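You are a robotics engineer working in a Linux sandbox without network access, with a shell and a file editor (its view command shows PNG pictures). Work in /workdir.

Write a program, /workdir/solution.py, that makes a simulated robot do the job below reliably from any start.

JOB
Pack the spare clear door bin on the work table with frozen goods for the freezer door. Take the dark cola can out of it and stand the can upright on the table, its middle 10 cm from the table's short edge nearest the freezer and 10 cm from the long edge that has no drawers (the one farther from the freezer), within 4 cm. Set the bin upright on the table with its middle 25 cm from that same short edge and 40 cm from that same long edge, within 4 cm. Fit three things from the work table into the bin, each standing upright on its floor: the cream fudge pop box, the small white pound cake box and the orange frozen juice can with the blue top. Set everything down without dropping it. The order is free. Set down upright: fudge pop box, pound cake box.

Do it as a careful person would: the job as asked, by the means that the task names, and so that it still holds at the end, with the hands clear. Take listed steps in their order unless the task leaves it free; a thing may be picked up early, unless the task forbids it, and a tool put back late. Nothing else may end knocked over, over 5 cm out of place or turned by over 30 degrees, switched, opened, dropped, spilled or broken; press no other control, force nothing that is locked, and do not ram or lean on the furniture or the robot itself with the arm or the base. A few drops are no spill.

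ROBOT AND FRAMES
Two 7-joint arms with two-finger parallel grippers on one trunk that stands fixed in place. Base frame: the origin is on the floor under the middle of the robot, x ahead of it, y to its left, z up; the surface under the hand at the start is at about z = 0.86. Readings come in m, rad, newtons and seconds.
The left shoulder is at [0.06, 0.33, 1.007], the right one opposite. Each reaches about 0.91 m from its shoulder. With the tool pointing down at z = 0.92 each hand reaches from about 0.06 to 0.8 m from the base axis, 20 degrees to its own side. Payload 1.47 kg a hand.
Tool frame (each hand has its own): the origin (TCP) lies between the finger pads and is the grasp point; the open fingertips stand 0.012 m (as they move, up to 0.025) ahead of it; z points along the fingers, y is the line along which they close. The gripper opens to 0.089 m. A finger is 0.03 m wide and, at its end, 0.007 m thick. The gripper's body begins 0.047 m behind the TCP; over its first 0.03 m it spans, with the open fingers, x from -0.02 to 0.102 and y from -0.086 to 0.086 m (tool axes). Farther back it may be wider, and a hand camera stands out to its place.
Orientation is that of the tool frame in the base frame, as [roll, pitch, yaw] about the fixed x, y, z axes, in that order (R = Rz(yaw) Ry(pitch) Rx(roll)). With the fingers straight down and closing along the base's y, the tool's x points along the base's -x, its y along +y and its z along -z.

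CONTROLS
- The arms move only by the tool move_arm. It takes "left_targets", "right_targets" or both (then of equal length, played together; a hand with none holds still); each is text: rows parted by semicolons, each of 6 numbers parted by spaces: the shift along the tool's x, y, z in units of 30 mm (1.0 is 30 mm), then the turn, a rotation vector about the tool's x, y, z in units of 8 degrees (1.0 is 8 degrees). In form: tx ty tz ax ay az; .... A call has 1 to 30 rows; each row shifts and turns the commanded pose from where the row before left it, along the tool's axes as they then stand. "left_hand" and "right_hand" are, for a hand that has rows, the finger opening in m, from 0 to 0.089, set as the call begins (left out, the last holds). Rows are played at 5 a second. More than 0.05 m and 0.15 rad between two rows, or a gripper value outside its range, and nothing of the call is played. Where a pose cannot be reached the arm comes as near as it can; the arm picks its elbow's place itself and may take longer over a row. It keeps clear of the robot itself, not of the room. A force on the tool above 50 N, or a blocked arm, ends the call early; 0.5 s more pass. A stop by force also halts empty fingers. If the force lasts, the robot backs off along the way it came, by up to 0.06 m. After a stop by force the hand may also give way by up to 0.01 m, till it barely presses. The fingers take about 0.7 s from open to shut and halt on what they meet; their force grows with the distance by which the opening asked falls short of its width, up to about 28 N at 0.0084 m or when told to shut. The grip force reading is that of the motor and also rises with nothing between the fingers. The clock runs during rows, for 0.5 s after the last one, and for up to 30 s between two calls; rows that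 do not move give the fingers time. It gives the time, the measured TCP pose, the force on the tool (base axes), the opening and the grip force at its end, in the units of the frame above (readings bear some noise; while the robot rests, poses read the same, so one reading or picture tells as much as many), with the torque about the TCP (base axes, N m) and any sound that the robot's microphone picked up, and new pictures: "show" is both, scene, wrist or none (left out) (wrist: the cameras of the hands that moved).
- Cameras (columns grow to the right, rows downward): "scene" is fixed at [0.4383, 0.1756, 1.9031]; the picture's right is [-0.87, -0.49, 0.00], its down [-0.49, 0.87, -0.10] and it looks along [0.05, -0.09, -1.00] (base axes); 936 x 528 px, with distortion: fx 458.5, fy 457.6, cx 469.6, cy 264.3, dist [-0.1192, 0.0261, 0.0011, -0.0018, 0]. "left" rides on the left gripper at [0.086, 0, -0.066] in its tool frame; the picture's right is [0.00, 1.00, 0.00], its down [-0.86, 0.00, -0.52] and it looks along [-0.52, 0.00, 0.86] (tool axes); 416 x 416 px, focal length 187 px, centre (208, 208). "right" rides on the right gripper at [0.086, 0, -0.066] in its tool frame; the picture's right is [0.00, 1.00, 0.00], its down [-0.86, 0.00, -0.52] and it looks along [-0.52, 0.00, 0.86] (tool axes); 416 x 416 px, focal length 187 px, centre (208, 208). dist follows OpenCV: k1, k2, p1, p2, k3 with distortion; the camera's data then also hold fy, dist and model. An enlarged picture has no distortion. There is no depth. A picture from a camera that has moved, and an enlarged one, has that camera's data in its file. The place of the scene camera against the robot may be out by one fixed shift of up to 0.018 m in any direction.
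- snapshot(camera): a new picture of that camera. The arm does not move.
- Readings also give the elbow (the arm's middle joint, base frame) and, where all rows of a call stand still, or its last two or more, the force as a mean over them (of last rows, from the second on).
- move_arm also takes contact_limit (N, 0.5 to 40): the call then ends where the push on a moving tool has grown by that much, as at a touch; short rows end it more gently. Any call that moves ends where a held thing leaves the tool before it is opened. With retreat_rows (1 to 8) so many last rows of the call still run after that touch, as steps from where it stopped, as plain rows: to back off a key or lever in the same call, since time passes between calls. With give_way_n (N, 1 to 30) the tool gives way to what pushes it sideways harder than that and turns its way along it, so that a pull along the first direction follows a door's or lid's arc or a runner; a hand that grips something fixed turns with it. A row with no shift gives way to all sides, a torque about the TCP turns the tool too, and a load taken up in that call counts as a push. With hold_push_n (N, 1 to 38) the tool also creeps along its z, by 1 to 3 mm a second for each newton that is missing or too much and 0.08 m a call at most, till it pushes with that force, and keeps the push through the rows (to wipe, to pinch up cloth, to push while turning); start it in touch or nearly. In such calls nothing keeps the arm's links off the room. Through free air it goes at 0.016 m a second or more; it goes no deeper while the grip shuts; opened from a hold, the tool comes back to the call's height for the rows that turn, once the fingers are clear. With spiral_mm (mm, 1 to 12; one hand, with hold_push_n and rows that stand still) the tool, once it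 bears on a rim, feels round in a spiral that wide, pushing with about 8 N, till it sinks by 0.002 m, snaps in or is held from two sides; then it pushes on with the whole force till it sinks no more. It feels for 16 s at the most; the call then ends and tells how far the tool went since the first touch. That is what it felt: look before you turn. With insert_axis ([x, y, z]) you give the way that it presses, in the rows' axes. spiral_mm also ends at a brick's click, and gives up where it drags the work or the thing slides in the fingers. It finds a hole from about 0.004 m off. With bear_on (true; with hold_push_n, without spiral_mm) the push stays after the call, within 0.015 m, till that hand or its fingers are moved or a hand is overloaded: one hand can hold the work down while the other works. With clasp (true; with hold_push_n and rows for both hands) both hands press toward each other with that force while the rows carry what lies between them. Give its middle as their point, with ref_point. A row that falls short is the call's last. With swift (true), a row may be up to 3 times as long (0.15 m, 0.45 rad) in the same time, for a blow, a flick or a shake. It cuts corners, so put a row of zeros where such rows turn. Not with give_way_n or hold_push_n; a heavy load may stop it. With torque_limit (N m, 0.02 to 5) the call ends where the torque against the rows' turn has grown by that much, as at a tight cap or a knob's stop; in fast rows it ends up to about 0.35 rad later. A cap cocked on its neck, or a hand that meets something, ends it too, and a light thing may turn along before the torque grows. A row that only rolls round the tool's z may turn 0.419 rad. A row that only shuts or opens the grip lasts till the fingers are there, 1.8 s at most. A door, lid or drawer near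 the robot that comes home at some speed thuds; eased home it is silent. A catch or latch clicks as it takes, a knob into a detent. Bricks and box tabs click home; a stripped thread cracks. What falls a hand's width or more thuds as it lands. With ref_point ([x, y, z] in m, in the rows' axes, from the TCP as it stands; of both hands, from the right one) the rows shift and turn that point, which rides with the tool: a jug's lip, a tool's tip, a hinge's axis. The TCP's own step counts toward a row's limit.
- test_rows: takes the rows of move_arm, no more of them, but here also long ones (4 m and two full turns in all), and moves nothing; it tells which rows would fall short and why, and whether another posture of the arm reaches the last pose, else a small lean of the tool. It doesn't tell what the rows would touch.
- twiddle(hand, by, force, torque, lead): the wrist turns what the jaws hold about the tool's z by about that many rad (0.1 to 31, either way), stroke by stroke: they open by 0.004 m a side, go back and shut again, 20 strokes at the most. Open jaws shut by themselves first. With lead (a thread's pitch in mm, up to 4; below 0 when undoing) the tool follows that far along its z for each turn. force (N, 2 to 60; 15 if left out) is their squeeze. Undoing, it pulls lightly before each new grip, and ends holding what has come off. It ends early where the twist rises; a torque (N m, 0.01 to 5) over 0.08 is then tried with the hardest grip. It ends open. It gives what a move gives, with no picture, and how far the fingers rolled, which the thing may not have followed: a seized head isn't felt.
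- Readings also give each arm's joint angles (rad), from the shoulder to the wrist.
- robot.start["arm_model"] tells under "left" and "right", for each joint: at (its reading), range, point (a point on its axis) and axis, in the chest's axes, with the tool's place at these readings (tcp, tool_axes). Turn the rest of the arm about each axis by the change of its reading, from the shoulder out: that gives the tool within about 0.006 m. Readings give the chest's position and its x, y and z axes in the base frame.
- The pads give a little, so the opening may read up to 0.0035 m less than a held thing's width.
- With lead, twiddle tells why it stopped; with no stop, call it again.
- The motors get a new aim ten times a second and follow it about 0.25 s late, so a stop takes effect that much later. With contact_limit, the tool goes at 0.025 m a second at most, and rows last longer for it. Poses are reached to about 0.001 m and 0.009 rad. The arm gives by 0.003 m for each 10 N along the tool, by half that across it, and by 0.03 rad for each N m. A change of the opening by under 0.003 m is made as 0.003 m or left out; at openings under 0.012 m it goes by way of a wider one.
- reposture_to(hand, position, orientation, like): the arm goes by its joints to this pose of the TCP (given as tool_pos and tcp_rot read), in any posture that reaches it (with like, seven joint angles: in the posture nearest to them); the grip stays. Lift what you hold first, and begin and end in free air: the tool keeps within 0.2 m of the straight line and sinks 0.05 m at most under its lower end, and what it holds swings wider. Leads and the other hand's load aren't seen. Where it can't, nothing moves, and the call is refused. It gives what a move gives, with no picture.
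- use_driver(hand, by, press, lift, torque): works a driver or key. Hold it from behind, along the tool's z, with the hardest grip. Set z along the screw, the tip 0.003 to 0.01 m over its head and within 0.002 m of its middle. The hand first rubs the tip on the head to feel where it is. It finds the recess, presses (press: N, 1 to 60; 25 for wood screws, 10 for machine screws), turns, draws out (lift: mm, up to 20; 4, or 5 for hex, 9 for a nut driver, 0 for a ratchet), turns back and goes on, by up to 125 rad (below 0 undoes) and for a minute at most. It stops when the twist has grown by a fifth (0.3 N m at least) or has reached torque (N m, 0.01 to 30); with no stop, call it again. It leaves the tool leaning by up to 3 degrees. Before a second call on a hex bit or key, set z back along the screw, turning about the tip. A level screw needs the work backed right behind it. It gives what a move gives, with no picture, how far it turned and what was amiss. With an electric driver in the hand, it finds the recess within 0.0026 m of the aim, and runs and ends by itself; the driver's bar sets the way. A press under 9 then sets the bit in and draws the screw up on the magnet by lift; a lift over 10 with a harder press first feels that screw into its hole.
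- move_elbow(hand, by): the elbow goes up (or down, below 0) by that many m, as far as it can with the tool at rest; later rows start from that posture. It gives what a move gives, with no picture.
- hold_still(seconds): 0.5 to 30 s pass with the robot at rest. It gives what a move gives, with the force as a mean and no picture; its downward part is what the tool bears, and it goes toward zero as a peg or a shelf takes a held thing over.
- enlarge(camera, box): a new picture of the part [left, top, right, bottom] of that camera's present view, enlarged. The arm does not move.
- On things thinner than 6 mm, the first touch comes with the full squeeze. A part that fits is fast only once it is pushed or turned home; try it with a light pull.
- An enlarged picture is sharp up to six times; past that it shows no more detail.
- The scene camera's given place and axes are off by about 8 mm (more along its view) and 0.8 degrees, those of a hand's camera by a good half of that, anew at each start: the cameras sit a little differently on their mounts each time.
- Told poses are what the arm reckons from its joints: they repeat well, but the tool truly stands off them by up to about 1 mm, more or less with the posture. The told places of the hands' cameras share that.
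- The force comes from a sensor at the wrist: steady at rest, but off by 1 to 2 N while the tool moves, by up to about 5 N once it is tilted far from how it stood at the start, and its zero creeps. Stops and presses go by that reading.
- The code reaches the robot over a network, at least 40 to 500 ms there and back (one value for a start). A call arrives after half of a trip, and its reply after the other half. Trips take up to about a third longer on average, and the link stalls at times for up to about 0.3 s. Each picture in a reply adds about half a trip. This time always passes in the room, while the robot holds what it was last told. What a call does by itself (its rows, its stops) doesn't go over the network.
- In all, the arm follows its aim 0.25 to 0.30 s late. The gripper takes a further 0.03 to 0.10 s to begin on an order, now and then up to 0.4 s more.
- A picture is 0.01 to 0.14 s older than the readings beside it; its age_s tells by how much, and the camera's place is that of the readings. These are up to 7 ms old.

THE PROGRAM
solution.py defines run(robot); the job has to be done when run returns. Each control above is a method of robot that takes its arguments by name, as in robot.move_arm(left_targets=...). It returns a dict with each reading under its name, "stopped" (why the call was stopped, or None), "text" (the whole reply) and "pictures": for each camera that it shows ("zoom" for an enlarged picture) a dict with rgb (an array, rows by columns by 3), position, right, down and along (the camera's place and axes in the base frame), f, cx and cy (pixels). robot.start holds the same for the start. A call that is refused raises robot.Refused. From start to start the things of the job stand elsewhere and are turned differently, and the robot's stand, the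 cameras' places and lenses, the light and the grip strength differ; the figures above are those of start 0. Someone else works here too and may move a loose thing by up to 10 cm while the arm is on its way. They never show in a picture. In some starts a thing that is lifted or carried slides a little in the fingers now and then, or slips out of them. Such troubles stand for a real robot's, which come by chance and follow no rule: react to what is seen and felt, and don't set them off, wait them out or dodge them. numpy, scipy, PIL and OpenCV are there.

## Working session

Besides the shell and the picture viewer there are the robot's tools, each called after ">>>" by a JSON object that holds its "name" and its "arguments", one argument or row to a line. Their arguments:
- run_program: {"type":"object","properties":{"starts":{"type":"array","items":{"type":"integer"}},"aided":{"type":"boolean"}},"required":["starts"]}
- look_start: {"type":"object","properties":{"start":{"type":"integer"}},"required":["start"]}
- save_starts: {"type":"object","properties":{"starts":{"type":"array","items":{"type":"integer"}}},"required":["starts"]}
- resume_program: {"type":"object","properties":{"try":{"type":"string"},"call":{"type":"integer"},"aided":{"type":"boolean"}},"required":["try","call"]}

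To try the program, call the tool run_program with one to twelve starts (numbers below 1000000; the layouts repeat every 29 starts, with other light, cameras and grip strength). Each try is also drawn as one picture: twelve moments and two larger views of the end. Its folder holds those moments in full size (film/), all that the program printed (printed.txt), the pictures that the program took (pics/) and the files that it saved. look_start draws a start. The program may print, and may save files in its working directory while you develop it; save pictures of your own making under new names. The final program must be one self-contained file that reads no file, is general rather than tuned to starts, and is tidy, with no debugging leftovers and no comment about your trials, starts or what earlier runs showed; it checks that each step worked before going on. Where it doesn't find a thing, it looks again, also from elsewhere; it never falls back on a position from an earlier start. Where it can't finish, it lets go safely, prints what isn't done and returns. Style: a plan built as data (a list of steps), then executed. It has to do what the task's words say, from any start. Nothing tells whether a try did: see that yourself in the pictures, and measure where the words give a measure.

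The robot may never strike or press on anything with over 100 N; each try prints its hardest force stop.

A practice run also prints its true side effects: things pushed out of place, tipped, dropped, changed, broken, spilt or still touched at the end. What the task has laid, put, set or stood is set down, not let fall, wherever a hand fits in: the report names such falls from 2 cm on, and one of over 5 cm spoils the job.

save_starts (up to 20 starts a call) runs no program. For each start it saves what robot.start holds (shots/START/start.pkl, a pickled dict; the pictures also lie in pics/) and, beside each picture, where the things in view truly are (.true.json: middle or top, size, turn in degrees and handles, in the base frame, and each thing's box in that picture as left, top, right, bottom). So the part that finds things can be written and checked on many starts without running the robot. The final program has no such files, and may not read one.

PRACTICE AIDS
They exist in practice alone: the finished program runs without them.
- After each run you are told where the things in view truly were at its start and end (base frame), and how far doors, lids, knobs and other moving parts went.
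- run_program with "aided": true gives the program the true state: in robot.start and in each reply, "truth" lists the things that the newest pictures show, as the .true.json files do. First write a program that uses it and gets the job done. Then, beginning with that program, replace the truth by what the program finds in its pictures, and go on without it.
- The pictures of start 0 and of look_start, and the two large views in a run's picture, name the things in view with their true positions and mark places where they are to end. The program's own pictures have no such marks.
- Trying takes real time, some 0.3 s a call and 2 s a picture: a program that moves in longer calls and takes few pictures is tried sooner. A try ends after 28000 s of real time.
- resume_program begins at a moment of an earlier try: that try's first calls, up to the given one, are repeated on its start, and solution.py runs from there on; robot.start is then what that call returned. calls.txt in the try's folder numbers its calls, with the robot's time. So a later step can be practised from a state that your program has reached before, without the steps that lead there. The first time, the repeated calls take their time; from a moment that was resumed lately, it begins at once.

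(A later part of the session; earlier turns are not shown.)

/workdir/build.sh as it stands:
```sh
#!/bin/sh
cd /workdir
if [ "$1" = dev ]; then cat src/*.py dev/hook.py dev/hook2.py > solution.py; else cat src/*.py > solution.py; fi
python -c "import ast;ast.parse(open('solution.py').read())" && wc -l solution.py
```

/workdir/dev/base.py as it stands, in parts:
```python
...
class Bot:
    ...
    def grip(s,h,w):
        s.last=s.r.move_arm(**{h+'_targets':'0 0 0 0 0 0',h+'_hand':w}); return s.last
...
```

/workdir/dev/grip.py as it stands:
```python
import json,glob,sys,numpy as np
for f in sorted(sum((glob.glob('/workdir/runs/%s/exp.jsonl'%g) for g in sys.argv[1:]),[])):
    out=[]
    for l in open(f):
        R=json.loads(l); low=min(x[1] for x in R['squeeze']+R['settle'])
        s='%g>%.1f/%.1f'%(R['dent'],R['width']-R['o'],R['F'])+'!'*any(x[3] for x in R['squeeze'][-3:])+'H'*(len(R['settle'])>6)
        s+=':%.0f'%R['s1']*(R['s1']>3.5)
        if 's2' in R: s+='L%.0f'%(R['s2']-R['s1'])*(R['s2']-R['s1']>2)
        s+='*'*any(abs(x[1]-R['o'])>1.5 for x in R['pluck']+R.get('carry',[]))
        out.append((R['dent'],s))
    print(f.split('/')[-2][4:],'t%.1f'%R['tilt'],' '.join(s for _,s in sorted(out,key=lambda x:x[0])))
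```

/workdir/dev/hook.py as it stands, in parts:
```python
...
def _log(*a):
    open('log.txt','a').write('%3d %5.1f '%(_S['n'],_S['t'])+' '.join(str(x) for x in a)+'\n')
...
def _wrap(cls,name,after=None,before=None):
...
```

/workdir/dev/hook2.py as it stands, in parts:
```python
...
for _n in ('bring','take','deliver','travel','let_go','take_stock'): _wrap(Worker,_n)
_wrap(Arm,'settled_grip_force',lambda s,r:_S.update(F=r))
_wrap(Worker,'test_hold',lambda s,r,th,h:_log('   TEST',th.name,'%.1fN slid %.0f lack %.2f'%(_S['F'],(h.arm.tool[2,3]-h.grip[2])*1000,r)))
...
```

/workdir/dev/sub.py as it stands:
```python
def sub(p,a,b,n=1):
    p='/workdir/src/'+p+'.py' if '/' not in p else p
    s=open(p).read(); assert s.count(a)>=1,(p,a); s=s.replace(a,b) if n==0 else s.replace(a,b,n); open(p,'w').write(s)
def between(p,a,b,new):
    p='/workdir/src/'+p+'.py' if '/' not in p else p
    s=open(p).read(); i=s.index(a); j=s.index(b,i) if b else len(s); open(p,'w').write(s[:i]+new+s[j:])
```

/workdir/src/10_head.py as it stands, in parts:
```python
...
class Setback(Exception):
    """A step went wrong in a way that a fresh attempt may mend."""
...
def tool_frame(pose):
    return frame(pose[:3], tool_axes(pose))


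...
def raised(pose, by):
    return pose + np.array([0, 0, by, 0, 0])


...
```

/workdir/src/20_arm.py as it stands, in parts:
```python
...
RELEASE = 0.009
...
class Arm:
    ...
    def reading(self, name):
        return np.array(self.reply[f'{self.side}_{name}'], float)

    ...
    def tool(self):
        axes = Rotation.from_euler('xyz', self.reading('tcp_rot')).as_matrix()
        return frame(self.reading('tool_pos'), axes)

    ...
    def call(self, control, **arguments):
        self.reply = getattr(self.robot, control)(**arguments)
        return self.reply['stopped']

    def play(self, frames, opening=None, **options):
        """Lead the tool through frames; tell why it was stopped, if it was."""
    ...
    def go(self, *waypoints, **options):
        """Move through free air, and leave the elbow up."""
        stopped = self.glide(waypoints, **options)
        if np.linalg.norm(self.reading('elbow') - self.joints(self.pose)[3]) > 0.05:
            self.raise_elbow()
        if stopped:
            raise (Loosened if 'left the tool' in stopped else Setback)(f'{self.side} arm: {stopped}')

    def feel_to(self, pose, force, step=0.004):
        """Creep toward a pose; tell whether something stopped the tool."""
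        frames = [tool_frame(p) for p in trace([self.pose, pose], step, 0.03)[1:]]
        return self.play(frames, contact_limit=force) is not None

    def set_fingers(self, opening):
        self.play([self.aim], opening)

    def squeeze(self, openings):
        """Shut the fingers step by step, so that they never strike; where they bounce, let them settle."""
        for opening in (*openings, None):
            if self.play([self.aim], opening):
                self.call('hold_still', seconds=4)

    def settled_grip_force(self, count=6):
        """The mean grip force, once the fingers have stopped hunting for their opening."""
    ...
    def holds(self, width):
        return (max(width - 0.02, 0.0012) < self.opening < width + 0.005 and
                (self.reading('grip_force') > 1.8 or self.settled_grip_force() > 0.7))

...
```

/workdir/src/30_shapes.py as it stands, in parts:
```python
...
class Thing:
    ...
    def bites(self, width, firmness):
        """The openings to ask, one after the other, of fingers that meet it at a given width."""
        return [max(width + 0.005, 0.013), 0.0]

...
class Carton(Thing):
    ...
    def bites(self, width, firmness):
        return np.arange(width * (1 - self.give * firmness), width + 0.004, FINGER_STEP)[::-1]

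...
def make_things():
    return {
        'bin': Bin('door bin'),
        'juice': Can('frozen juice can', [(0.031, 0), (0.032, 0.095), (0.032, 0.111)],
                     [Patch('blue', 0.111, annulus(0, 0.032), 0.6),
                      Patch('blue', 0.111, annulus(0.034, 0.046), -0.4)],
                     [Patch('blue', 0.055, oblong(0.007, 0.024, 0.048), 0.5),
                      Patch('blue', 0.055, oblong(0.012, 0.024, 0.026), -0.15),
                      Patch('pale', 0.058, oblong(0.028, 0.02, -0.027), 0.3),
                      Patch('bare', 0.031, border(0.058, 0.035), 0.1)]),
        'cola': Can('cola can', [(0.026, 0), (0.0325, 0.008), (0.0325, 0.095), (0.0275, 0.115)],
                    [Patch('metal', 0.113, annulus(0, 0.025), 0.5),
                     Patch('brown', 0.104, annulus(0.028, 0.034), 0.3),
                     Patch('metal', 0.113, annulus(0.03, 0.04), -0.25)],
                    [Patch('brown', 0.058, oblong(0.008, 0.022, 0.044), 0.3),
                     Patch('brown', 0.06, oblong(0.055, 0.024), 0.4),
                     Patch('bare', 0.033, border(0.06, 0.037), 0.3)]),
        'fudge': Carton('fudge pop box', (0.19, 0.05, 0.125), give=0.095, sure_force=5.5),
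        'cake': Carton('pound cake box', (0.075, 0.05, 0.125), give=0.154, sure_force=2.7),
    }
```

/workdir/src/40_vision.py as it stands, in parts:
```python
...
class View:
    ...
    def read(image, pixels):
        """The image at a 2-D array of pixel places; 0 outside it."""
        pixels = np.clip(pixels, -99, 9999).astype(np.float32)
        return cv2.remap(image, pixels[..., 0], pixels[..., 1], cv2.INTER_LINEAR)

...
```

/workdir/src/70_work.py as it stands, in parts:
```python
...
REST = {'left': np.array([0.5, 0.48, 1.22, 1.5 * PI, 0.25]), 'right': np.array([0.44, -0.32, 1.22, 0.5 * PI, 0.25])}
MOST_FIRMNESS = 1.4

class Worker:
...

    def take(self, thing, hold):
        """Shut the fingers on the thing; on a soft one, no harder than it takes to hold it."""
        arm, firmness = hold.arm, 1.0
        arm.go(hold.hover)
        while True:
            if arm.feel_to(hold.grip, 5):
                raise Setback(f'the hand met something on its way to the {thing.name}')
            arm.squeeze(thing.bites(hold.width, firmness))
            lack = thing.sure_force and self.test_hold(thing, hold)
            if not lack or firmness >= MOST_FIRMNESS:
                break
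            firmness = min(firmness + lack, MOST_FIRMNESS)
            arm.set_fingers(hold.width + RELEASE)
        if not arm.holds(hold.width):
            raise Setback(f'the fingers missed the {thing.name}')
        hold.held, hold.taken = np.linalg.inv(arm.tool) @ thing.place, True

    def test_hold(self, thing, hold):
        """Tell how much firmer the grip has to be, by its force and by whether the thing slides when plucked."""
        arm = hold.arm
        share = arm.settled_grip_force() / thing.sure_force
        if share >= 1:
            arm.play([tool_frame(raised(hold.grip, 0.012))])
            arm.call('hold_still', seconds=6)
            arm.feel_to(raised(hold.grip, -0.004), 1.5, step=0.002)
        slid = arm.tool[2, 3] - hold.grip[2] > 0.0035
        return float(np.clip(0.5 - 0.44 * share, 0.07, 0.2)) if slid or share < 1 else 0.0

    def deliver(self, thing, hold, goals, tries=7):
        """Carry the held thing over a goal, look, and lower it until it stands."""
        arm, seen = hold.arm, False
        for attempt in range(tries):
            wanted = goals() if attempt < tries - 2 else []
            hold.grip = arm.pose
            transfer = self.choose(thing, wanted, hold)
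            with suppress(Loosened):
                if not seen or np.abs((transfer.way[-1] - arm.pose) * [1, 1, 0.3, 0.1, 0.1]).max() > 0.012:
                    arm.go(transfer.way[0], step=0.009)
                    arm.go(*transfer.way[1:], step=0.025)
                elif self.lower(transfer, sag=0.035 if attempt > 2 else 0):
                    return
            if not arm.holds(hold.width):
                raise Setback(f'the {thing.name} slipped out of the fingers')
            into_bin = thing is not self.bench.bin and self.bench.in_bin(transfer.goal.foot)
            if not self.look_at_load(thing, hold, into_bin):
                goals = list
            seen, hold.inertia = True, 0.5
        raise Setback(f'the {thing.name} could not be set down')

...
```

>>> {"name": "run_program", "arguments": {
  "starts": [53,49,47,24,30,40],
  "aided": true
}}

```text
start 53: the program ran to its end; ended at 345 s after 160 calls; force stops 0; side effects: cake broken; picture: runs/053_start53/film.png
truly, at the start (base frame, m): drink can middle [0.61, 0.042, 0.921], turned 90.0 degrees; work table top [0.95, 0.1, 0.86], turned 90.0 degrees; door bin middle [0.612, 0.042, 0.908], turned 90.0 degrees; fudge pop box middle [0.681, -0.234, 0.922], turned -14.0 degrees; spare door bin top [0.61, 0.042, 0.863], turned 90.0 degrees; pound cake box middle [0.447, 0.44, 0.922], turned -96.0 degrees; frozen juice can middle [0.498, 0.349, 0.915], turned -179.0 degrees
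truly, at the end (base frame, m): drink can middle [0.61, 0.042, 0.921], turned 90.0 degrees; work table top [0.95, 0.1, 0.86], turned 90.0 degrees; door bin middle [0.612, 0.042, 0.908], turned 90.0 degrees; fudge pop box middle [0.681, -0.234, 0.922], turned -14.0 degrees; spare door bin top [0.61, 0.042, 0.863], turned 90.0 degrees; pound cake box middle [0.448, 0.442, 0.922], turned -96.0 degrees; frozen juice can middle [0.498, 0.349, 0.915], turned -179.0 degrees

start 49: the program ran to its end; ended at 398 s after 160 calls; force stops 0; side effects: cake broken; picture: runs/053_start49/film.png
truly, at the start (base frame, m): drink can middle [0.56, 0.204, 0.921], turned 90.0 degrees; work table top [0.9, 0.15, 0.86], turned 90.0 degrees; door bin middle [0.562, 0.204, 0.908], turned 90.0 degrees; fudge pop box middle [0.491, -0.114, 0.922], turned 101.0 degrees; spare door bin top [0.56, 0.204, 0.863], turned 90.0 degrees; pound cake box middle [0.475, 0.512, 0.922], turned 85.0 degrees; frozen juice can middle [0.352, 0.399, 0.915], turned 178.0 degrees
truly, at the end (base frame, m): drink can middle [0.56, 0.204, 0.921], turned 90.0 degrees; work table top [0.9, 0.15, 0.86], turned 90.0 degrees; door bin middle [0.562, 0.204, 0.908], turned 90.0 degrees; fudge pop box middle [0.491, -0.114, 0.922], turned 101.0 degrees; spare door bin top [0.56, 0.204, 0.863], turned 90.0 degrees; pound cake box middle [0.476, 0.511, 0.922], turned 85.0 degrees; frozen juice can middle [0.352, 0.399, 0.915], turned 178.0 degrees

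start 47: the program ran to its end; ended at 449 s after 171 calls; force stops 0; side effects: cake broken; picture: runs/053_start47/film.png
truly, at the start (base frame, m): drink can middle [0.617, 0.1, 0.921], turned 90.0 degrees; work table top [0.9, 0.1, 0.86], turned 90.0 degrees; door bin middle [0.619, 0.1, 0.908], turned 90.0 degrees; fudge pop box middle [0.527, -0.196, 0.922], turned 144.0 degrees; spare door bin top [0.617, 0.1, 0.863], turned 90.0 degrees; pound cake box middle [0.704, 0.418, 0.922], turned 155.0 degrees; frozen juice can middle [0.373, 0.406, 0.915], turned -161.0 degrees
truly, at the end (base frame, m): drink can middle [0.617, 0.1, 0.921], turned 90.0 degrees; work table top [0.9, 0.1, 0.86], turned 90.0 degrees; door bin middle [0.619, 0.1, 0.908], turned 90.0 degrees; fudge pop box middle [0.527, -0.196, 0.922], turned 144.0 degrees; spare door bin top [0.617, 0.1, 0.863], turned 90.0 degrees; pound cake box middle [0.706, 0.417, 0.922], turned 155.0 degrees; frozen juice can middle [0.373, 0.406, 0.915], turned -161.0 degrees; ice cube tray middle [0.92, 0.12, 0.876], turned -180.0 degrees

start 24: the program ran to its end; ended at 328 s after 156 calls; force stops 0; side effects: cake broken; picture: runs/053_start24/film.png
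truly, at the start (base frame, m): drink can middle [0.61, 0.042, 0.921], turned 90.0 degrees; work table top [0.95, 0.1, 0.86], turned 90.0 degrees; door bin middle [0.612, 0.042, 0.908], turned 90.0 degrees; fudge pop box middle [0.681, -0.234, 0.922], turned -14.0 degrees; spare door bin top [0.61, 0.042, 0.863], turned 90.0 degrees; pound cake box middle [0.447, 0.44, 0.922], turned -96.0 degrees; frozen juice can middle [0.498, 0.349, 0.915], turned -179.0 degrees
truly, at the end (base frame, m): drink can middle [0.61, 0.042, 0.921], turned 90.0 degrees; work table top [0.95, 0.1, 0.86], turned 90.0 degrees; door bin middle [0.612, 0.042, 0.908], turned 90.0 degrees; fudge pop box middle [0.681, -0.234, 0.922], turned -14.0 degrees; spare door bin top [0.61, 0.042, 0.863], turned 90.0 degrees; pound cake box middle [0.447, 0.441, 0.922], turned -96.0 degrees; frozen juice can middle [0.498, 0.349, 0.915], turned -179.0 degrees

start 30: the program ran to its end; ended at 318 s after 155 calls; force stops 0; side effects: cake broken; picture: runs/053_start30/film.png
truly, at the start (base frame, m): drink can middle [0.641, 0.1, 0.921], turned 90.0 degrees; work table top [0.9, 0.1, 0.86], turned 90.0 degrees; door bin middle [0.643, 0.1, 0.908], turned 90.0 degrees; fudge pop box middle [0.7, -0.17, 0.922], turned 159.0 degrees; spare door bin top [0.641, 0.1, 0.863], turned 90.0 degrees; pound cake box middle [0.418, 0.334, 0.922], turned 47.0 degrees; frozen juice can middle [0.543, 0.431, 0.915], turned -89.0 degrees
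truly, at the end (base frame, m): drink can middle [0.641, 0.1, 0.921], turned 90.0 degrees; work table top [0.9, 0.1, 0.86], turned 90.0 degrees; door bin middle [0.643, 0.1, 0.908], turned 90.0 degrees; fudge pop box middle [0.7, -0.17, 0.922], turned 159.0 degrees; spare door bin top [0.641, 0.1, 0.863], turned 90.0 degrees; pound cake box middle [0.417, 0.333, 0.922], turned 47.0 degrees; frozen juice can middle [0.543, 0.431, 0.915], turned -89.0 degrees

start 40: the program ran to its end; ended at 423 s after 168 calls; force stops 0; side effects: none; picture: runs/053_start40/film.png
truly, at the start (base frame, m): drink can middle [0.607, 0.15, 0.921], turned 90.0 degrees; work table top [0.9, 0.15, 0.86], turned 90.0 degrees; door bin middle [0.609, 0.15, 0.908], turned 90.0 degrees; fudge pop box middle [0.526, -0.06, 0.922], turned 178.0 degrees; spare door bin top [0.607, 0.15, 0.863], turned 90.0 degrees; pound cake box middle [0.656, 0.417, 0.922], turned -21.0 degrees; frozen juice can middle [0.453, 0.494, 0.915], turned -89.0 degrees
truly, at the end (base frame, m): drink can middle [0.607, 0.15, 0.921], turned 90.0 degrees; work table top [0.9, 0.15, 0.86], turned 90.0 degrees; door bin middle [0.609, 0.15, 0.908], turned 90.0 degrees; fudge pop box middle [0.526, -0.06, 0.922], turned 178.0 degrees; spare door bin top [0.607, 0.15, 0.863], turned 90.0 degrees; pound cake box middle [0.655, 0.417, 0.922], turned -21.0 degrees; frozen juice can middle [0.453, 0.494, 0.915], turned -89.0 degrees; ice cube tray middle [0.92, 0.17, 0.876], turned -180.0 degrees
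```

```bash
cd /workdir; python dev/grip.py '053*'
```

```text
start24 t0.0 6>6.1/2.7L11 6.5>7.8/1.3:10 7>6.8/3.9 7.5>7.1/0.8!:11 8>7.8/4.2 8>8.7/1.7:12 8.5>9.1/2.0:11 9>8.4/1.5!:12
start30 t0.0 6>4.9/2.1:12 6.5>6.0/1.0:10 7>6.5/2.7 7.5>7.1/1.7!:11 8>7.1/3.8 8>7.1/1.8:12 8.5>7.9/1.9:11 9>7.9/2.6
start40 t0.0 6>5.7/2.2:11 6.5>6.0/2.5:11 7>6.3/3.1L2 7.5>6.3/3.1 8>6.9/3.4 8>7.2/3.1 8.5>7.2/3.9 9>7.5/4.0
start47 t-0.2 6>5.9/2.5 6.5>6.5/1.2:10 7>6.9/3.4 7.5>8.0/3.3 8>7.6/4.0 8>8.4/2.0:9 8.5>8.8/2.5! 9>8.8/3.9L5
start49 t0.0 6>6.8/3.7 6.5>6.4/0.8:11 7>6.8/3.6 7.5>8.8/1.9:11 8>7.6/4.5 8>9.2/2.7:9 8.5>9.6/2.5 9>8.4/2.1!:11
start53 t0.0 6>7.2/1.9:11 6.5>5.5/1.0!:12 7>6.4/1.7!:11 7.5>8.4/2.6 8>7.2/1.9!:11 8>7.2/1.5!:10 8.5>8.4/2.4! 9>8.8/2.9!
```

```bash
cd /workdir; python - <<'EOF'
import json,glob,numpy as np
R=[]
for f in sorted(glob.glob('runs/05[23]*/exp.jsonl')):
    for l in open(f):
        r=json.loads(l)
        if 's2' in r: R.append((r['F'],r['width'],r['s1'],r['s2'],r['pluck'][1][2],np.mean([c[2] for c in r['carry']]),f[9:16]))
for r in sorted(R): print('F %.1f w%d s1 %.1f s2 %.1f hang %.1f carry %.1f %s'%r, '<<<'*(r[3]>3))
EOF
```

```text
F 1.6 w75 s1 -0.3 s2 1.1 hang 1.6 carry 1.9 start47 
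F 2.2 w75 s1 2.0 s2 10.2 hang 1.8 carry 1.5 start23 <<<
F 2.3 w75 s1 4.5 s2 4.8 hang 1.8 carry 2.2 start23 <<<
F 2.4 w75 s1 0.0 s2 0.4 hang 1.8 carry 2.0 start49 
F 2.4 w50 s1 -0.2 s2 0.3 hang 2.4 carry 2.4 start53 
F 2.5 w50 s1 0.2 s2 0.5 hang 1.9 carry 2.1 start47 
F 2.5 w50 s1 0.5 s2 0.5 hang 2.3 carry 2.4 start47 
F 2.5 w50 s1 1.1 s2 1.3 hang 1.9 carry 2.4 start49 
F 2.6 w75 s1 1.9 s2 2.0 hang 1.5 carry 1.8 start32 
F 2.6 w75 s1 1.9 s2 4.0 hang 1.7 carry 1.8 start50 <<<
F 2.6 w50 s1 0.3 s2 0.7 hang 2.4 carry 2.4 start30 
F 2.6 w50 s1 1.3 s2 1.6 hang 1.6 carry 1.9 start53 
F 2.7 w50 s1 0.8 s2 11.4 hang 1.7 carry 2.3 start24 <<<
F 2.7 w75 s1 1.1 s2 1.1 hang 1.6 carry 2.1 start23 
F 2.7 w50 s1 0.7 s2 0.7 hang 3.3 carry 2.8 start30 
F 2.8 w75 s1 0.9 s2 1.0 hang 2.4 carry 1.9 start47 
F 2.8 w75 s1 1.7 s2 1.9 hang 1.6 carry 2.2 start25 
F 2.8 w75 s1 1.5 s2 2.5 hang 1.9 carry 1.4 start32 
F 2.9 w50 s1 0.4 s2 0.5 hang 2.7 carry 2.8 start53 
F 2.9 w75 s1 1.2 s2 1.4 hang 2.6 carry 2.0 start53 
F 2.9 w75 s1 1.1 s2 1.5 hang 2.3 carry 2.3 start24 
F 3.0 w75 s1 1.5 s2 1.3 hang 2.5 carry 2.3 start32 
F 3.0 w75 s1 1.6 s2 1.7 hang 2.6 carry 2.0 start53 
F 3.1 w75 s1 1.4 s2 1.6 hang 2.0 carry 2.4 start23 
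F 3.1 w50 s1 0.8 s2 1.2 hang 2.8 carry 2.6 start40 
F 3.1 w50 s1 1.4 s2 3.7 hang 2.6 carry 2.5 start40 <<<
F 3.1 w50 s1 1.8 s2 2.2 hang 2.5 carry 3.0 start40 
F 3.2 w75 s1 1.3 s2 9.7 hang 1.8 carry 2.5 start52 <<<
F 3.2 w75 s1 -0.4 s2 -0.4 hang 2.0 carry 2.6 start64 
F 3.2 w75 s1 1.9 s2 5.4 hang 2.1 carry 2.2 start52 <<<
F 3.2 w75 s1 0.2 s2 0.0 hang 2.2 carry 2.1 start50 
F 3.2 w75 s1 1.5 s2 1.8 hang 2.1 carry 2.5 start25 
F 3.3 w50 s1 0.8 s2 0.9 hang 3.1 carry 3.0 start47 
F 3.3 w75 s1 2.6 s2 4.1 hang 1.8 carry 2.1 start25 <<<
F 3.4 w50 s1 1.4 s2 1.5 hang 3.3 carry 3.0 start47 
F 3.4 w50 s1 0.4 s2 0.5 hang 3.3 carry 3.2 start40 
F 3.4 w75 s1 1.3 s2 1.7 hang 1.9 carry 2.4 start30 
F 3.5 w75 s1 1.8 s2 1.8 hang 2.2 carry 2.2 start30 
F 3.5 w75 s1 0.9 s2 1.1 hang 3.2 carry 3.2 start64 
F 3.6 w75 s1 1.0 s2 0.8 hang 2.9 carry 3.1 start25 
F 3.6 w75 s1 1.5 s2 1.9 hang 2.7 carry 2.9 start52 
F 3.6 w50 s1 1.3 s2 1.4 hang 3.0 carry 3.1 start49 
F 3.7 w50 s1 0.4 s2 0.7 hang 3.0 carry 3.2 start49 
F 3.7 w75 s1 1.6 s2 1.6 hang 2.2 carry 2.6 start64 
F 3.7 w75 s1 1.4 s2 1.7 hang 2.6 carry 3.0 start24 
F 3.8 w50 s1 0.8 s2 0.6 hang 3.3 carry 3.2 start30 
F 3.9 w75 s1 0.9 s2 1.2 hang 2.6 carry 2.7 start40 
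F 3.9 w50 s1 0.6 s2 0.5 hang 2.6 carry 3.2 start40 
F 3.9 w75 s1 1.7 s2 2.1 hang 2.4 carry 2.7 start49 
F 3.9 w50 s1 0.6 s2 5.8 hang 3.9 carry 3.7 start47 <<<
F 3.9 w50 s1 1.0 s2 1.0 hang 3.0 carry 3.3 start24 
F 3.9 w75 s1 1.2 s2 1.2 hang 2.9 carry 3.1 start25 
F 3.9 w75 s1 1.1 s2 0.9 hang 2.9 carry 2.9 start23 
F 3.9 w75 s1 1.3 s2 1.2 hang 2.8 carry 2.7 start32 
F 4.0 w75 s1 0.2 s2 0.0 hang 2.5 carry 2.9 start50 
F 4.0 w50 s1 0.8 s2 0.7 hang 3.6 carry 4.0 start47 
F 4.0 w75 s1 1.1 s2 1.3 hang 3.2 carry 3.4 start53 
F 4.0 w50 s1 -0.3 s2 -0.3 hang 3.8 carry 3.8 start40 
F 4.1 w75 s1 0.2 s2 0.4 hang 2.6 carry 2.7 start49 
F 4.1 w75 s1 1.7 s2 1.7 hang 2.9 carry 2.8 start30 
F 4.2 w50 s1 0.5 s2 0.8 hang 4.0 carry 3.7 start24 
F 4.3 w75 s1 0.8 s2 0.9 hang 3.5 carry 3.4 start24 
F 4.5 w75 s1 3.2 s2 3.4 hang 3.1 carry 3.0 start53 <<<
F 4.5 w50 s1 1.2 s2 1.2 hang 4.0 carry 4.0 start49 
```

```bash
cd /workdir; cat > /tmp/ed.py <<'EOF'
exec(open('/workdir/dev/sub.py').read())
between('70_work','    def take(self','    def deliver(','''    def take(self, thing, hold):
        """Shut the fingers on the thing; on a soft one, no harder than it takes to hold it."""
        arm, firmness = hold.arm, 1.0
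        arm.go(hold.hover)
        for demand in GRIP_DEMANDS:
            if arm.feel_to(hold.grip, 5):
                raise Setback(f'the hand met something on its way to the {thing.name}')
            arm.squeeze(thing.bites(hold.width, firmness))
            if not arm.holds(hold.width):
                break
            share = arm.settled_grip_force() / thing.sure_force if thing.sure_force else None
            if share is None or (share >= demand and self.bears_plucking(hold)):
                hold.held, hold.taken = np.linalg.inv(arm.tool) @ thing.place, True
                return
            firmness += np.clip(0.5 - 0.46 * share, 0.06, 0.12)
            arm.set_fingers(hold.width + RELEASE)
        raise Setback(f'the fingers got no hold on the {thing.name}')

    def bears_plucking(self, hold):
        """Pluck the thing just off its base, and feel the way back to tell that it has not slid."""
        arm = hold.arm
        arm.play([tool_frame(raised(hold.grip, 0.012))])
        arm.call('hold_still', seconds=8)
        arm.feel_to(raised(hold.grip, -0.004), 1.5, step=0.002)
        return arm.tool[2, 3] < hold.grip[2] + 0.0035

''')
sub('70_work','MOST_FIRMNESS = 1.4','''# The share of its sure force that is asked of a grip on a soft thing, try by try: the deeper a squeeze, the riskier.
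GRIP_DEMANDS = (1, 0.9, 0.8, 0.7, 0.6, 0.5)''')
sub('30_shapes','give=0.154, sure_force=2.7','give=0.144, sure_force=3.25')
sub('20_arm',"self.reading('grip_force') > 1.8 or self.settled_grip_force() > 0.7","self.reading('grip_force') > 1.8 or self.settled_grip_force() > 0.6")
s=open('/workdir/dev/hook2.py').read()
s=s.replace("""_wrap(Arm,'settled_grip_force',lambda s,r:_S.update(F=r))""","""_wrap(Arm,'settled_grip_force',lambda s,r:_log('   FORCE %.1f at %.1f'%(r,s.opening*1000)))""")
import re
s=re.sub(r"_wrap\(Worker,'test_hold'.*\n","""_wrap(Worker,'bears_plucking',lambda s,r,h:_log('   TEST slid %.0f'%((h.arm.tool[2,3]-h.grip[2])*1000),r))\n""",s)
open('/workdir/dev/hook2.py','w').write(s)
EOF
python /tmp/ed.py; ./build.sh dev; cat dev/odd.py
```

```text
1861 solution.py
import sys,glob,re
import numpy as np
for f in sorted(sum([glob.glob('/workdir/runs/%s/log.txt'%a) for a in sys.argv[1:]],[])):
    print('==',f[14:-8]); L=open(f).read().split('\n'); cur=''
    for i,l in enumerate(L):
        show=False
        if 'PLAN' in l: cur=l.split('PLAN ')[1][:5]
        m=re.search(r'err \[([^\]]*)\]',l)
        if m and np.abs(np.array(m[1].split(),float)).max()>4: show=True
        if 'SETBACK' in l or 'False' in l or 'Traceback' in l or 'Error' in l: show=True
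        if 'STOP' in l and not 'squeezed' in ''.join(L[i+1:i+3]): show=True
        if 'TRUTH' in l:
            a,b=[np.array(eval(x)) for x in re.findall(r'\[[^\]]*\]',l)[:2]]
            if a[2]-b[2]<0.003 and np.abs(a-b).max()>0.006 and not 'refit' in L[i+1] or 'tilt 0' not in l: show=True
        if 'touch' in l:
            z=float(re.search(r'\[([^\]]*)\]',l)[1].split()[2])
            if not 7<z<17 and 'TEST' not in L[i+1]: show=True
        if 'slid [' in l:
            if np.abs(np.array(re.search(r'slid \[([^\]]*)\]',l)[1].split(),float)).max()>5 or abs(float(re.search(r'(-?\d+) deg',l)[1]))>3: show=True
        if show: print(re.sub(r' +',' ',l).replace('frozen juice can','juice').replace('pound cake box','cake').replace('fudge pop box','fudge').replace('door bin','bin')[:135])
```

>>> {"name": "run_program", "arguments": {
  "starts": [53,62,64,33,49,50,47,91,120,149],
  "aided": true
}}

```text
start 53: the program ran to its end; ended at 330 s after 188 calls; force stops 0; side effects: none; picture: runs/054_start53/film.png
truly, at the start (base frame, m): drink can middle [0.61, 0.042, 0.921], turned 90.0 degrees; work table top [0.95, 0.1, 0.86], turned 90.0 degrees; door bin middle [0.612, 0.042, 0.908], turned 90.0 degrees; fudge pop box middle [0.681, -0.234, 0.922], turned -14.0 degrees; spare door bin top [0.61, 0.042, 0.863], turned 90.0 degrees; pound cake box middle [0.447, 0.44, 0.922], turned -96.0 degrees; frozen juice can middle [0.498, 0.349, 0.915], turned -179.0 degrees
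truly, at the end (base frame, m): drink can middle [0.351, -0.2, 0.917], turned 89.0 degrees; work table top [0.95, 0.1, 0.86], turned 90.0 degrees; door bin middle [0.5, 0.1, 0.908], turned 90.0 degrees; fudge pop box middle [0.528, 0.107, 0.926], turned 90.0 degrees; spare door bin top [0.497, 0.1, 0.863], turned 90.0 degrees; pound cake box middle [0.463, 0.045, 0.926], turned -90.0 degrees; frozen juice can middle [0.465, 0.157, 0.919], turned -153.0 degrees
truly, parts that move: cloth drawer slides from 0 (shut) to 360 (open) mm: -0 at the start, -0 to -0 on the way, -0 at the end

start 62: the program ran to its end; ended at 543 s after 275 calls; force stops 0; side effects: none; picture: runs/054_start62/film.png
truly, at the start (base frame, m): drink can middle [0.56, 0.034, 0.921], turned 90.0 degrees; work table top [0.9, 0.1, 0.86], turned 90.0 degrees; door bin middle [0.563, 0.034, 0.908], turned 90.0 degrees; fudge pop box middle [0.609, -0.192, 0.922], turned 27.0 degrees; spare door bin top [0.56, 0.034, 0.863], turned 90.0 degrees; pound cake box middle [0.697, 0.38, 0.897], turned 50.0 degrees; frozen juice can middle [0.547, 0.431, 0.915], turned 98.0 degrees
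truly, at the end (base frame, m): drink can middle [0.3, -0.201, 0.917], turned 89.0 degrees; work table top [0.9, 0.1, 0.86], turned 90.0 degrees; door bin middle [0.452, 0.099, 0.908], turned 90.0 degrees; fudge pop box middle [0.48, 0.105, 0.926], turned 91.0 degrees; spare door bin top [0.449, 0.099, 0.863], turned 90.0 degrees; pound cake box middle [0.416, 0.044, 0.926], turned 90.0 degrees; frozen juice can middle [0.417, 0.156, 0.919], turned 99.0 degrees
truly, parts that move: cloth drawer slides from 0 (shut) to 360 (open) mm: -0 at the start, -0 to -0 on the way, -0 at the end

start 64: the program ran to its end; ended at 558 s after 336 calls; force stops 0; side effects: none; picture: runs/054_start64/film.png
truly, at the start (base frame, m): drink can middle [0.56, 0.033, 0.921], turned 90.0 degrees; work table top [0.9, 0.1, 0.86], turned 90.0 degrees; door bin middle [0.562, 0.033, 0.908], turned 90.0 degrees; fudge pop box middle [0.53, -0.241, 0.922], turned -10.0 degrees; spare door bin top [0.56, 0.033, 0.863], turned 90.0 degrees; pound cake box middle [0.684, 0.34, 0.922], turned 19.0 degrees; frozen juice can middle [0.627, 0.296, 0.891], turned -164.0 degrees
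truly, at the end (base frame, m): drink can middle [0.302, -0.201, 0.917], turned 91.0 degrees; work table top [0.9, 0.1, 0.86], turned 90.0 degrees; door bin middle [0.452, 0.098, 0.908], turned 90.0 degrees; fudge pop box middle [0.481, 0.108, 0.926], turned 91.0 degrees; spare door bin top [0.449, 0.098, 0.863], turned 90.0 degrees; pound cake box middle [0.415, 0.044, 0.926], turned 90.0 degrees; frozen juice can middle [0.417, 0.156, 0.919], turned 122.0 degrees
truly, parts that move: cloth drawer slides from 0 (shut) to 360 (open) mm: -0 at the start, -0 to -0 on the way, -0 at the end

start 33: the program ran to its end; ended at 570 s after 305 calls; force stops 0; side effects: none; picture: runs/054_start33/film.png
truly, at the start (base frame, m): drink can middle [0.56, 0.034, 0.921], turned 90.0 degrees; work table top [0.9, 0.1, 0.86], turned 90.0 degrees; door bin middle [0.563, 0.034, 0.908], turned 90.0 degrees; fudge pop box middle [0.609, -0.192, 0.922], turned 27.0 degrees; spare door bin top [0.56, 0.034, 0.863], turned 90.0 degrees; pound cake box middle [0.697, 0.38, 0.897], turned 50.0 degrees; frozen juice can middle [0.547, 0.431, 0.915], turned 98.0 degrees
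truly, at the end (base frame, m): drink can middle [0.303, -0.201, 0.917], turned 90.0 degrees; work table top [0.9, 0.1, 0.86], turned 90.0 degrees; door bin middle [0.451, 0.101, 0.908], turned 90.0 degrees; fudge pop box middle [0.477, 0.106, 0.926], turned 90.0 degrees; spare door bin top [0.449, 0.101, 0.863], turned 90.0 degrees; pound cake box middle [0.418, 0.047, 0.926], turned -90.0 degrees; frozen juice can middle [0.417, 0.158, 0.919], turned 98.0 degrees
truly, parts that move: cloth drawer slides from 0 (shut) to 360 (open) mm: -0 at the start, -0 to -0 on the way, -0 at the end

start 49: the program ran to its end; ended at 381 s after 180 calls; force stops 0; side effects: none; picture: runs/054_start49/film.png
truly, at the start (base frame, m): drink can middle [0.56, 0.204, 0.921], turned 90.0 degrees; work table top [0.9, 0.15, 0.86], turned 90.0 degrees; door bin middle [0.562, 0.204, 0.908], turned 90.0 degrees; fudge pop box middle [0.491, -0.114, 0.922], turned 101.0 degrees; spare door bin top [0.56, 0.204, 0.863], turned 90.0 degrees; pound cake box middle [0.475, 0.512, 0.922], turned 85.0 degrees; frozen juice can middle [0.352, 0.399, 0.915], turned 178.0 degrees
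truly, at the end (base frame, m): drink can middle [0.303, -0.151, 0.917], turned 91.0 degrees; work table top [0.9, 0.15, 0.86], turned 90.0 degrees; door bin middle [0.45, 0.151, 0.908], turned 91.0 degrees; fudge pop box middle [0.478, 0.156, 0.926], turned 91.0 degrees; spare door bin top [0.447, 0.151, 0.863], turned 91.0 degrees; pound cake box middle [0.414, 0.097, 0.926], turned 91.0 degrees; frozen juice can middle [0.416, 0.208, 0.919], turned 178.0 degrees
truly, parts that move: cloth drawer slides from 0 (shut) to 360 (open) mm: -0 at the start, -0 to -0 on the way, -0 at the end

start 50: the program ran to its end; ended at 341 s after 196 calls; force stops 0; side effects: none; picture: runs/054_start50/film.png
truly, at the start (base frame, m): drink can middle [0.644, 0.2, 0.921], turned 90.0 degrees; work table top [0.9, 0.2, 0.86], turned 90.0 degrees; door bin middle [0.646, 0.2, 0.908], turned 90.0 degrees; fudge pop box middle [0.604, -0.088, 0.922], turned -13.0 degrees; spare door bin top [0.644, 0.2, 0.863], turned 90.0 degrees; pound cake box middle [0.775, 0.567, 0.922], turned 143.0 degrees; frozen juice can middle [0.297, 0.399, 0.915], turned -95.0 degrees
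truly, at the end (base frame, m): drink can middle [0.301, -0.099, 0.917], turned 90.0 degrees; work table top [0.9, 0.2, 0.86], turned 90.0 degrees; door bin middle [0.45, 0.2, 0.908], turned 90.0 degrees; fudge pop box middle [0.478, 0.205, 0.926], turned -89.0 degrees; spare door bin top [0.448, 0.2, 0.863], turned 90.0 degrees; pound cake box middle [0.416, 0.144, 0.926], turned 91.0 degrees; frozen juice can middle [0.416, 0.258, 0.919], turned -96.0 degrees

start 47: the program ran to its end; ended at 373 s after 181 calls; force stops 0; side effects: none; picture: runs/054_start47/film.png
truly, at the start (base frame, m): drink can middle [0.617, 0.1, 0.921], turned 90.0 degrees; work table top [0.9, 0.1, 0.86], turned 90.0 degrees; door bin middle [0.619, 0.1, 0.908], turned 90.0 degrees; fudge pop box middle [0.527, -0.196, 0.922], turned 144.0 degrees; spare door bin top [0.617, 0.1, 0.863], turned 90.0 degrees; pound cake box middle [0.704, 0.418, 0.922], turned 155.0 degrees; frozen juice can middle [0.373, 0.406, 0.915], turned -161.0 degrees
truly, at the end (base frame, m): drink can middle [0.301, -0.2, 0.917], turned 112.0 degrees; work table top [0.9, 0.1, 0.86], turned 90.0 degrees; door bin middle [0.45, 0.101, 0.908], turned 91.0 degrees; fudge pop box middle [0.476, 0.106, 0.926], turned -89.0 degrees; spare door bin top [0.447, 0.101, 0.863], turned 91.0 degrees; pound cake box middle [0.415, 0.046, 0.926], turned 90.0 degrees; frozen juice can middle [0.415, 0.159, 0.919], turned -160.0 degrees
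truly, parts that move: cloth drawer slides from 0 (shut) to 360 (open) mm: -0 at the start, -0 to -0 on the way, -0 at the end

start 91: the program ran to its end; ended at 661 s after 331 calls; force stops 0; side effects: none; picture: runs/054_start91/film.png
truly, at the start (base frame, m): drink can middle [0.56, 0.034, 0.921], turned 90.0 degrees; work table top [0.9, 0.1, 0.86], turned 90.0 degrees; door bin middle [0.562, 0.034, 0.908], turned 90.0 degrees; fudge pop box middle [0.609, -0.192, 0.922], turned 27.0 degrees; spare door bin top [0.56, 0.034, 0.863], turned 90.0 degrees; pound cake box middle [0.697, 0.38, 0.897], turned 50.0 degrees; frozen juice can middle [0.547, 0.431, 0.915], turned 98.0 degrees
truly, at the end (base frame, m): drink can middle [0.302, -0.201, 0.917], turned 89.0 degrees; work table top [0.9, 0.1, 0.86], turned 90.0 degrees; door bin middle [0.449, 0.099, 0.908], turned 90.0 degrees; fudge pop box middle [0.475, 0.107, 0.926], turned 90.0 degrees; spare door bin top [0.447, 0.099, 0.863], turned 90.0 degrees; pound cake box middle [0.415, 0.044, 0.926], turned -90.0 degrees; frozen juice can middle [0.415, 0.156, 0.919], turned 99.0 degrees
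truly, parts that move: cloth drawer slides from 0 (shut) to 360 (open) mm: -0 at the start, -0 to -0 on the way, -0 at the end
Setback: left arm: stopped in row 10 (left hand): the arm was blocked; the commanded pose is now the measured one

start 120: the program ran to its end; ended at 451 s after 272 calls; force stops 0; side effects: none; picture: runs/054_start120/film.png
truly, at the start (base frame, m): drink can middle [0.56, 0.034, 0.921], turned 90.0 degrees; work table top [0.9, 0.1, 0.86], turned 90.0 degrees; door bin middle [0.562, 0.034, 0.908], turned 90.0 degrees; fudge pop box middle [0.609, -0.192, 0.922], turned 27.0 degrees; spare door bin top [0.56, 0.034, 0.863], turned 90.0 degrees; pound cake box middle [0.697, 0.38, 0.897], turned 50.0 degrees; frozen juice can middle [0.547, 0.431, 0.915], turned 98.0 degrees
truly, at the end (base frame, m): drink can middle [0.303, -0.199, 0.917], turned 90.0 degrees; work table top [0.9, 0.1, 0.86], turned 90.0 degrees; door bin middle [0.456, 0.103, 0.908], turned 89.0 degrees; fudge pop box middle [0.481, 0.107, 0.926], turned 90.0 degrees; spare door bin top [0.453, 0.103, 0.863], turned 89.0 degrees; pound cake box middle [0.418, 0.049, 0.926], turned -91.0 degrees; frozen juice can middle [0.422, 0.16, 0.919], turned 100.0 degrees
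truly, parts that move: cloth drawer slides from 0 (shut) to 360 (open) mm: -0 at the start, -0 to -0 on the way, -0 at the end

start 149: the program ran to its end; ended at 809 s after 501 calls; force stops 0; side effects: cake broken; picture: runs/054_start149/film.png
truly, at the start (base frame, m): drink can middle [0.56, 0.034, 0.921], turned 90.0 degrees; work table top [0.9, 0.1, 0.86], turned 90.0 degrees; door bin middle [0.563, 0.034, 0.908], turned 90.0 degrees; fudge pop box middle [0.609, -0.192, 0.922], turned 27.0 degrees; spare door bin top [0.56, 0.034, 0.863], turned 90.0 degrees; pound cake box middle [0.697, 0.38, 0.897], turned 50.0 degrees; frozen juice can middle [0.547, 0.431, 0.915], turned 98.0 degrees
truly, at the end (base frame, m): drink can middle [0.302, -0.202, 0.917], turned 91.0 degrees; work table top [0.9, 0.1, 0.86], turned 90.0 degrees; door bin middle [0.451, 0.101, 0.908], turned 90.0 degrees; fudge pop box middle [0.478, 0.111, 0.926], turned 90.0 degrees; spare door bin top [0.449, 0.101, 0.863], turned 90.0 degrees; pound cake box middle [0.413, 0.048, 0.926], turned 90.0 degrees; frozen juice can middle [0.416, 0.156, 0.919], turned 99.0 degrees
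truly, parts that move: cloth drawer slides from 0 (shut) to 360 (open) mm: -0 at the start, -0 to -0 on the way, -0 at the end
Setback: the fingers got no hold on the pound cake box
```

```bash
cd /workdir; for f in runs/054*/log.txt; do echo "$f $(grep -E 'FORCE|TEST|PLAN pound|PLAN fudge|left the tool' $f | sed -E 's/.*FORCE ([0-9.]+) at ([0-9.]+)/\1@\2/; s/.*TEST slid (.*) True/ok\1/; s/.*TEST slid (.*) False/SLID\1/; s/.*PLAN pound.* w ([0-9.]+) .*/| w\1/; s/.*PLAN fudge.*/| fudge/; s/.*left the tool.*/!/' | tr '\n' ' ')"; done; python dev/odd.py '054*' | grep -v 'left the tool'
```

```text
runs/054_start120/log.txt | w0.05 3.8@43.0 ok-1 | w0.05 ! 3.3@43.7 SLID11 3.6@42.7 ok1 | w0.075 ! 3.7@64.8 ok1 | fudge 9.5@47.6 ok3 
runs/054_start149/log.txt | w0.05 ! ! 1.4@43.5 1.2@43.5 ! 2.4@42.3 ! 2.9@41.5 ok0 | w0.05 1.6@43.2 1.7@43.2 2.8@42.0 3.0@41.2 SLID4 ! 3.0@41.5 SLID6 ! ! ! 2.4@40.9 SLID8 ! 2.7@40.3 SLID5 | w0.05 1.2@42.9 1.0@42.9 ! 1.3@42.3 1.2@42.3 1.7@41.5 1.8@41.5 2.8@40.3 ! SLID11 3.1@40.0 ok2 ! | w0.075 ! 2.4@65.3 3.3@63.5 ok1 | fudge 7.9@48.1 ok0 
runs/054_start33/log.txt | w0.05 3.3@43.0 ok-1 | w0.05 ! ! 1.4@43.0 1.5@43.0 2.4@42.3 3.3@41.6 SLID5 3.6@40.9 ok1 | w0.075 3.9@64.8 ok2 | fudge 8.5@47.9 ok-1 
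runs/054_start47/log.txt | w0.075 ! ! 4.3@63.6 ok-2 | fudge 11.1@47.7 ok1 
runs/054_start49/log.txt | w0.075 4.1@64.4 ok1 | fudge 11.8@47.6 ok1 
runs/054_start50/log.txt | w0.075 ! ! 1.7@64.3 3.2@62.8 ok1 | fudge ! 11.8@47.6 ok2 
runs/054_start53/log.txt | w0.075 ! ! 3.3@63.5 ok1 | fudge 9.4@48.1 ok2 
runs/054_start62/log.txt | w0.05 ! 3.8@42.8 ok1 | w0.05 3.5@43.2 SLID12 4.2@42.8 ok2 | w0.075 ! 3.6@64.8 ok0 | fudge ! 9.2@47.2 ok0 
runs/054_start64/log.txt | w0.075 ! 2.9@64.6 ! ! 2.7@63.7 ! ! 5.2@60.8 ok0 | w0.075 ! 2.6@63.4 2.7@63.4 ! 3.1@63.4 SLID12 ! ! ! 3.1@62.1 ok-1 | fudge 8.9@48.0 ok1 
runs/054_start91/log.txt | w0.05 ! 2.4@44.0 2.7@43.1 3.7@42.5 ok0 | w0.05 ! 2.2@44.0 3.3@42.8 SLID11 3.0@43.1 SLID11 3.4@42.5 ok1 | w0.075 | w0.075 3.8@66.0 ok2 | fudge 7.6@48.0 ok-0 
== 054_start120
162 266.9 TEST slid 11 False
== 054_start149
231 371.7 TEST slid 4 False
249 404.1 TEST slid 6 False
269 447.6 TEST slid 8 False
287 481.0 TEST slid 5 False
288 482.0 SETBACK in take the fingers got no hold on the cake
374 598.3 TEST slid 11 False
== 054_start33
195 365.0 TEST slid 5 False
== 054_start47
== 054_start49
== 054_start50
== 054_start53
 56 120.6 TRUTH bin [0.612, 0.042, 0.908] 90.0 -> [0.64, -0.001, 0.908] 90.0 tilt 0
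== 054_start62
161 316.1 TEST slid 12 False
== 054_start64
 79 143.4 SETBACK in choose no way was found to move the juice
261 422.3 TEST slid 12 False
== 054_start91
203 402.0 TEST slid 11 False
220 434.6 TEST slid 11 False
254 499.8 STOP move_arm stopped in row 10 (left hand): the arm was blocked; the commanded pose is now the measured []
255 501.4 SETBACK in travel left arm: stopped in row 10 (left hand): the arm was blocked; the commanded pose is now the measured one
```

```bash
cd /workdir; sed -n '245,262p' runs/054_start91/joints.txt | cut -c1-150; grep -n -B3 -A6 'arm was blocked' runs/054_start91/log.txt | cut -c1-200 | head -30; cat > solution.py <<'EOF'
import numpy as np
def run(robot):
    def sh(tag,r):
        return '%s %.1f/%.1f%s z%.4f yaw%.2f t%.1f'%(tag,r['left_gripper_width']*1000,r['left_grip_force'],'!'*bool(r['stopped']),r['left_tool_pos'][2],r['left_tcp_rot'][2],r['t'])
    f=open('exp.txt','w')
    r=robot.move_arm(left_targets='0 0 0 0 0 0',left_hand=0.077); f.write(sh('pre',r)+'\n')
    for by,lead,force in ((0.1,-1,4),(-0.1,-1,4),(0.15,-1,4.5),(-0.15,-1,4.5)):
        try: r=robot.twiddle(hand='left',by=by,force=force,lead=lead)
        except robot.Refused as e: f.write(str(e)+'\n'); continue
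        f.write(sh('tw',r)+' '+r['text'].split('head pan')[1].replace('\n',' ')+'\n')
        for _ in range(3): r=robot.hold_still(seconds=1); f.write(sh('h',r)+'\n')
        r=robot.move_arm(left_targets='0 0 0 0 0 0',left_hand=0.077)
    f.close()
EOF
```

```text
307 hold_still [0.5, 0.48, 1.22, 0.18, 0.36, 1.28, -0.0, 0.25, -0.62, 1.02, 0.39, 2.04, 1.1] | [0.61, -0.19, 0.96, 0.21, -0.32, 1.27, -0.04, 0.35, 0.3
308 hold_still [0.5, 0.48, 1.22, 0.18, 0.36, 1.28, -0.0, 0.25, -0.62, 1.02, 0.39, 2.04, 1.1] | [0.61, -0.19, 0.96, 0.21, -0.32, 1.27, -0.04, 0.35, 0.3
309 hold_still [0.5, 0.48, 1.22, 0.18, 0.36, 1.28, -0.0, 0.25, -0.62, 1.02, 0.39, 2.04, 1.1] | [0.61, -0.19, 0.96, 0.21, -0.32, 1.27, -0.04, 0.35, 0.3
310 move_arm [0.5, 0.48, 1.22, 0.18, 0.36, 1.28, -0.0, 0.25, -0.62, 1.02, 0.39, 2.04, 1.1] | [0.61, -0.19, 0.97, 0.21, -0.32, 1.27, -0.04, 0.34, 0.34,
311 hold_still [0.5, 0.48, 1.22, 0.18, 0.36, 1.28, -0.0, 0.25, -0.62, 1.02, 0.39, 2.04, 1.1] | [0.61, -0.19, 0.97, 0.21, -0.32, 1.27, -0.04, 0.34, 0.3
312 move_arm [0.5, 0.48, 1.22, 0.18, 0.36, 1.28, -0.0, 0.25, -0.62, 1.02, 0.39, 2.04, 1.1] | [0.61, -0.19, 0.96, 0.21, -0.32, 1.26, -0.04, 0.35, 0.34,
313 move_arm [0.5, 0.48, 1.22, 0.18, 0.36, 1.28, -0.0, 0.25, -0.62, 1.02, 0.39, 2.04, 1.1] | [0.61, -0.19, 0.98, 0.2, -0.32, 1.27, -0.04, 0.33, 0.34, 
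314 move_arm [0.5, 0.48, 1.22, 0.18, 0.36, 1.28, -0.0, 0.25, -0.62, 1.02, 0.39, 2.04, 1.1] | [0.48, 0.1, 1.11, 0.22, -0.21, 1.22, 0.51, 0.61, 0.58, 0.
317 move_arm [0.5, 0.48, 1.22, 0.18, 0.36, 1.28, -0.0, 0.25, -0.62, 1.02, 0.39, 2.04, 1.1] | [0.48, 0.1, 1.11, 0.22, -0.21, 1.22, 0.5, 0.6, 0.59, 0.85
318 move_arm [0.5, 0.48, 1.22, 0.18, 0.36, 1.28, -0.0, 0.25, -0.62, 1.02, 0.39, 2.04, 1.1] | [0.48, 0.1, 1.04, 0.22, -0.23, 1.24, 0.4, 0.52, 0.6, 1.2,
319 move_arm [0.5, 0.48, 1.22, 0.18, 0.36, 1.28, -0.0, 0.25, -0.62, 1.02, 0.39, 2.04, 1.1] | [0.47, 0.1, 1.05, 0.21, -0.23, 1.24, 0.4, 0.5, 0.6, 1.22,
320 move_arm [0.5, 0.48, 1.22, 0.18, 0.36, 1.28, -0.0, 0.25, -0.62, 1.02, 0.39, 2.04, 1.1] | [0.47, 0.1, 0.98, 0.22, -0.24, 1.24, 0.37, 0.5, 0.59, 1.4
321 move_arm [0.5, 0.48, 1.22, 0.18, 0.36, 1.28, -0.0, 0.25, -0.62, 1.02, 0.39, 2.04, 1.1] | [0.47, 0.1, 0.96, 0.22, -0.24, 1.24, 0.36, 0.51, 0.59, 1.
322 move_arm [0.5, 0.48, 1.22, 0.18, 0.36, 1.28, -0.0, 0.25, -0.62, 1.02, 0.39, 2.04, 1.1] | [0.47, 0.1, 0.96, 0.22, -0.24, 1.24, 0.36, 0.51, 0.59, 1.
323 move_arm [0.5, 0.48, 1.22, 0.18, 0.36, 1.28, -0.0, 0.25, -0.62, 1.02, 0.39, 2.04, 1.1] | [0.47, 0.1, 1.04, 0.21, -0.23, 1.24, 0.4, 0.5, 0.59, 1.25
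324 move_arm [0.5, 0.48, 1.22, 0.18, 0.36, 1.28, -0.0, 0.25, -0.62, 1.02, 0.39, 2.04, 1.1] | [0.47, 0.1, 1.04, 0.21, -0.23, 1.24, 0.4, 0.5, 0.59, 1.24
327 move_arm [0.5, 0.48, 1.22, 0.18, 0.36, 1.28, -0.0, 0.25, -0.62, 1.02, 0.39, 2.04, 1.1] | [0.44, -0.32, 1.22, 0.05, -0.33, 1.3, -0.16, -0.2, 0.02, 
68-248 489.5    touch [-1.3  0.4 11.9] [-0.2 -1.1 -1.5]
69-253 494.6 refit pound cake box True err [-0.7 -1.1  0.5  0.6] tilt 0/0 0.79/54
70-253 494.6 PLAN pound cake box left [0.529, 0.35, 0.957, 1.966, 0.0] w 0.075 to [0.412, 0.045, 0.96, 3.136, -0.0] GOAL 0.3s
71:254 499.8    STOP move_arm stopped in row 10 (left hand): the arm was blocked; the commanded pose is now the measured []
72:255 501.4 SETBACK in travel left arm: stopped in row 10 (left hand): the arm was blocked; the commanded pose is now the measured one
73-255 501.4 PLAN pound cake box left [0.529, 0.35, 0.957, 1.966, 0.0] w 0.075 to [0.412, 0.045, 0.96, 3.136, -0.0] GOAL 0.2s
74-260 504.4 locate pound cake box True err [-0.2 -0.2  0.5  0.4] tilt 0/0 0.94/74 0.94/74 0.36/74 0.35/73 0.8s
75-268 522.7    squeezed 0.066 3.9
76-274 533.1    FORCE 3.8 at 66.0
77-277 545.9    touch [ 0.4 -0.4  5.6] [-0.1 -0.1 -1.2]
78-277 545.9    TEST slid 2 True
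```

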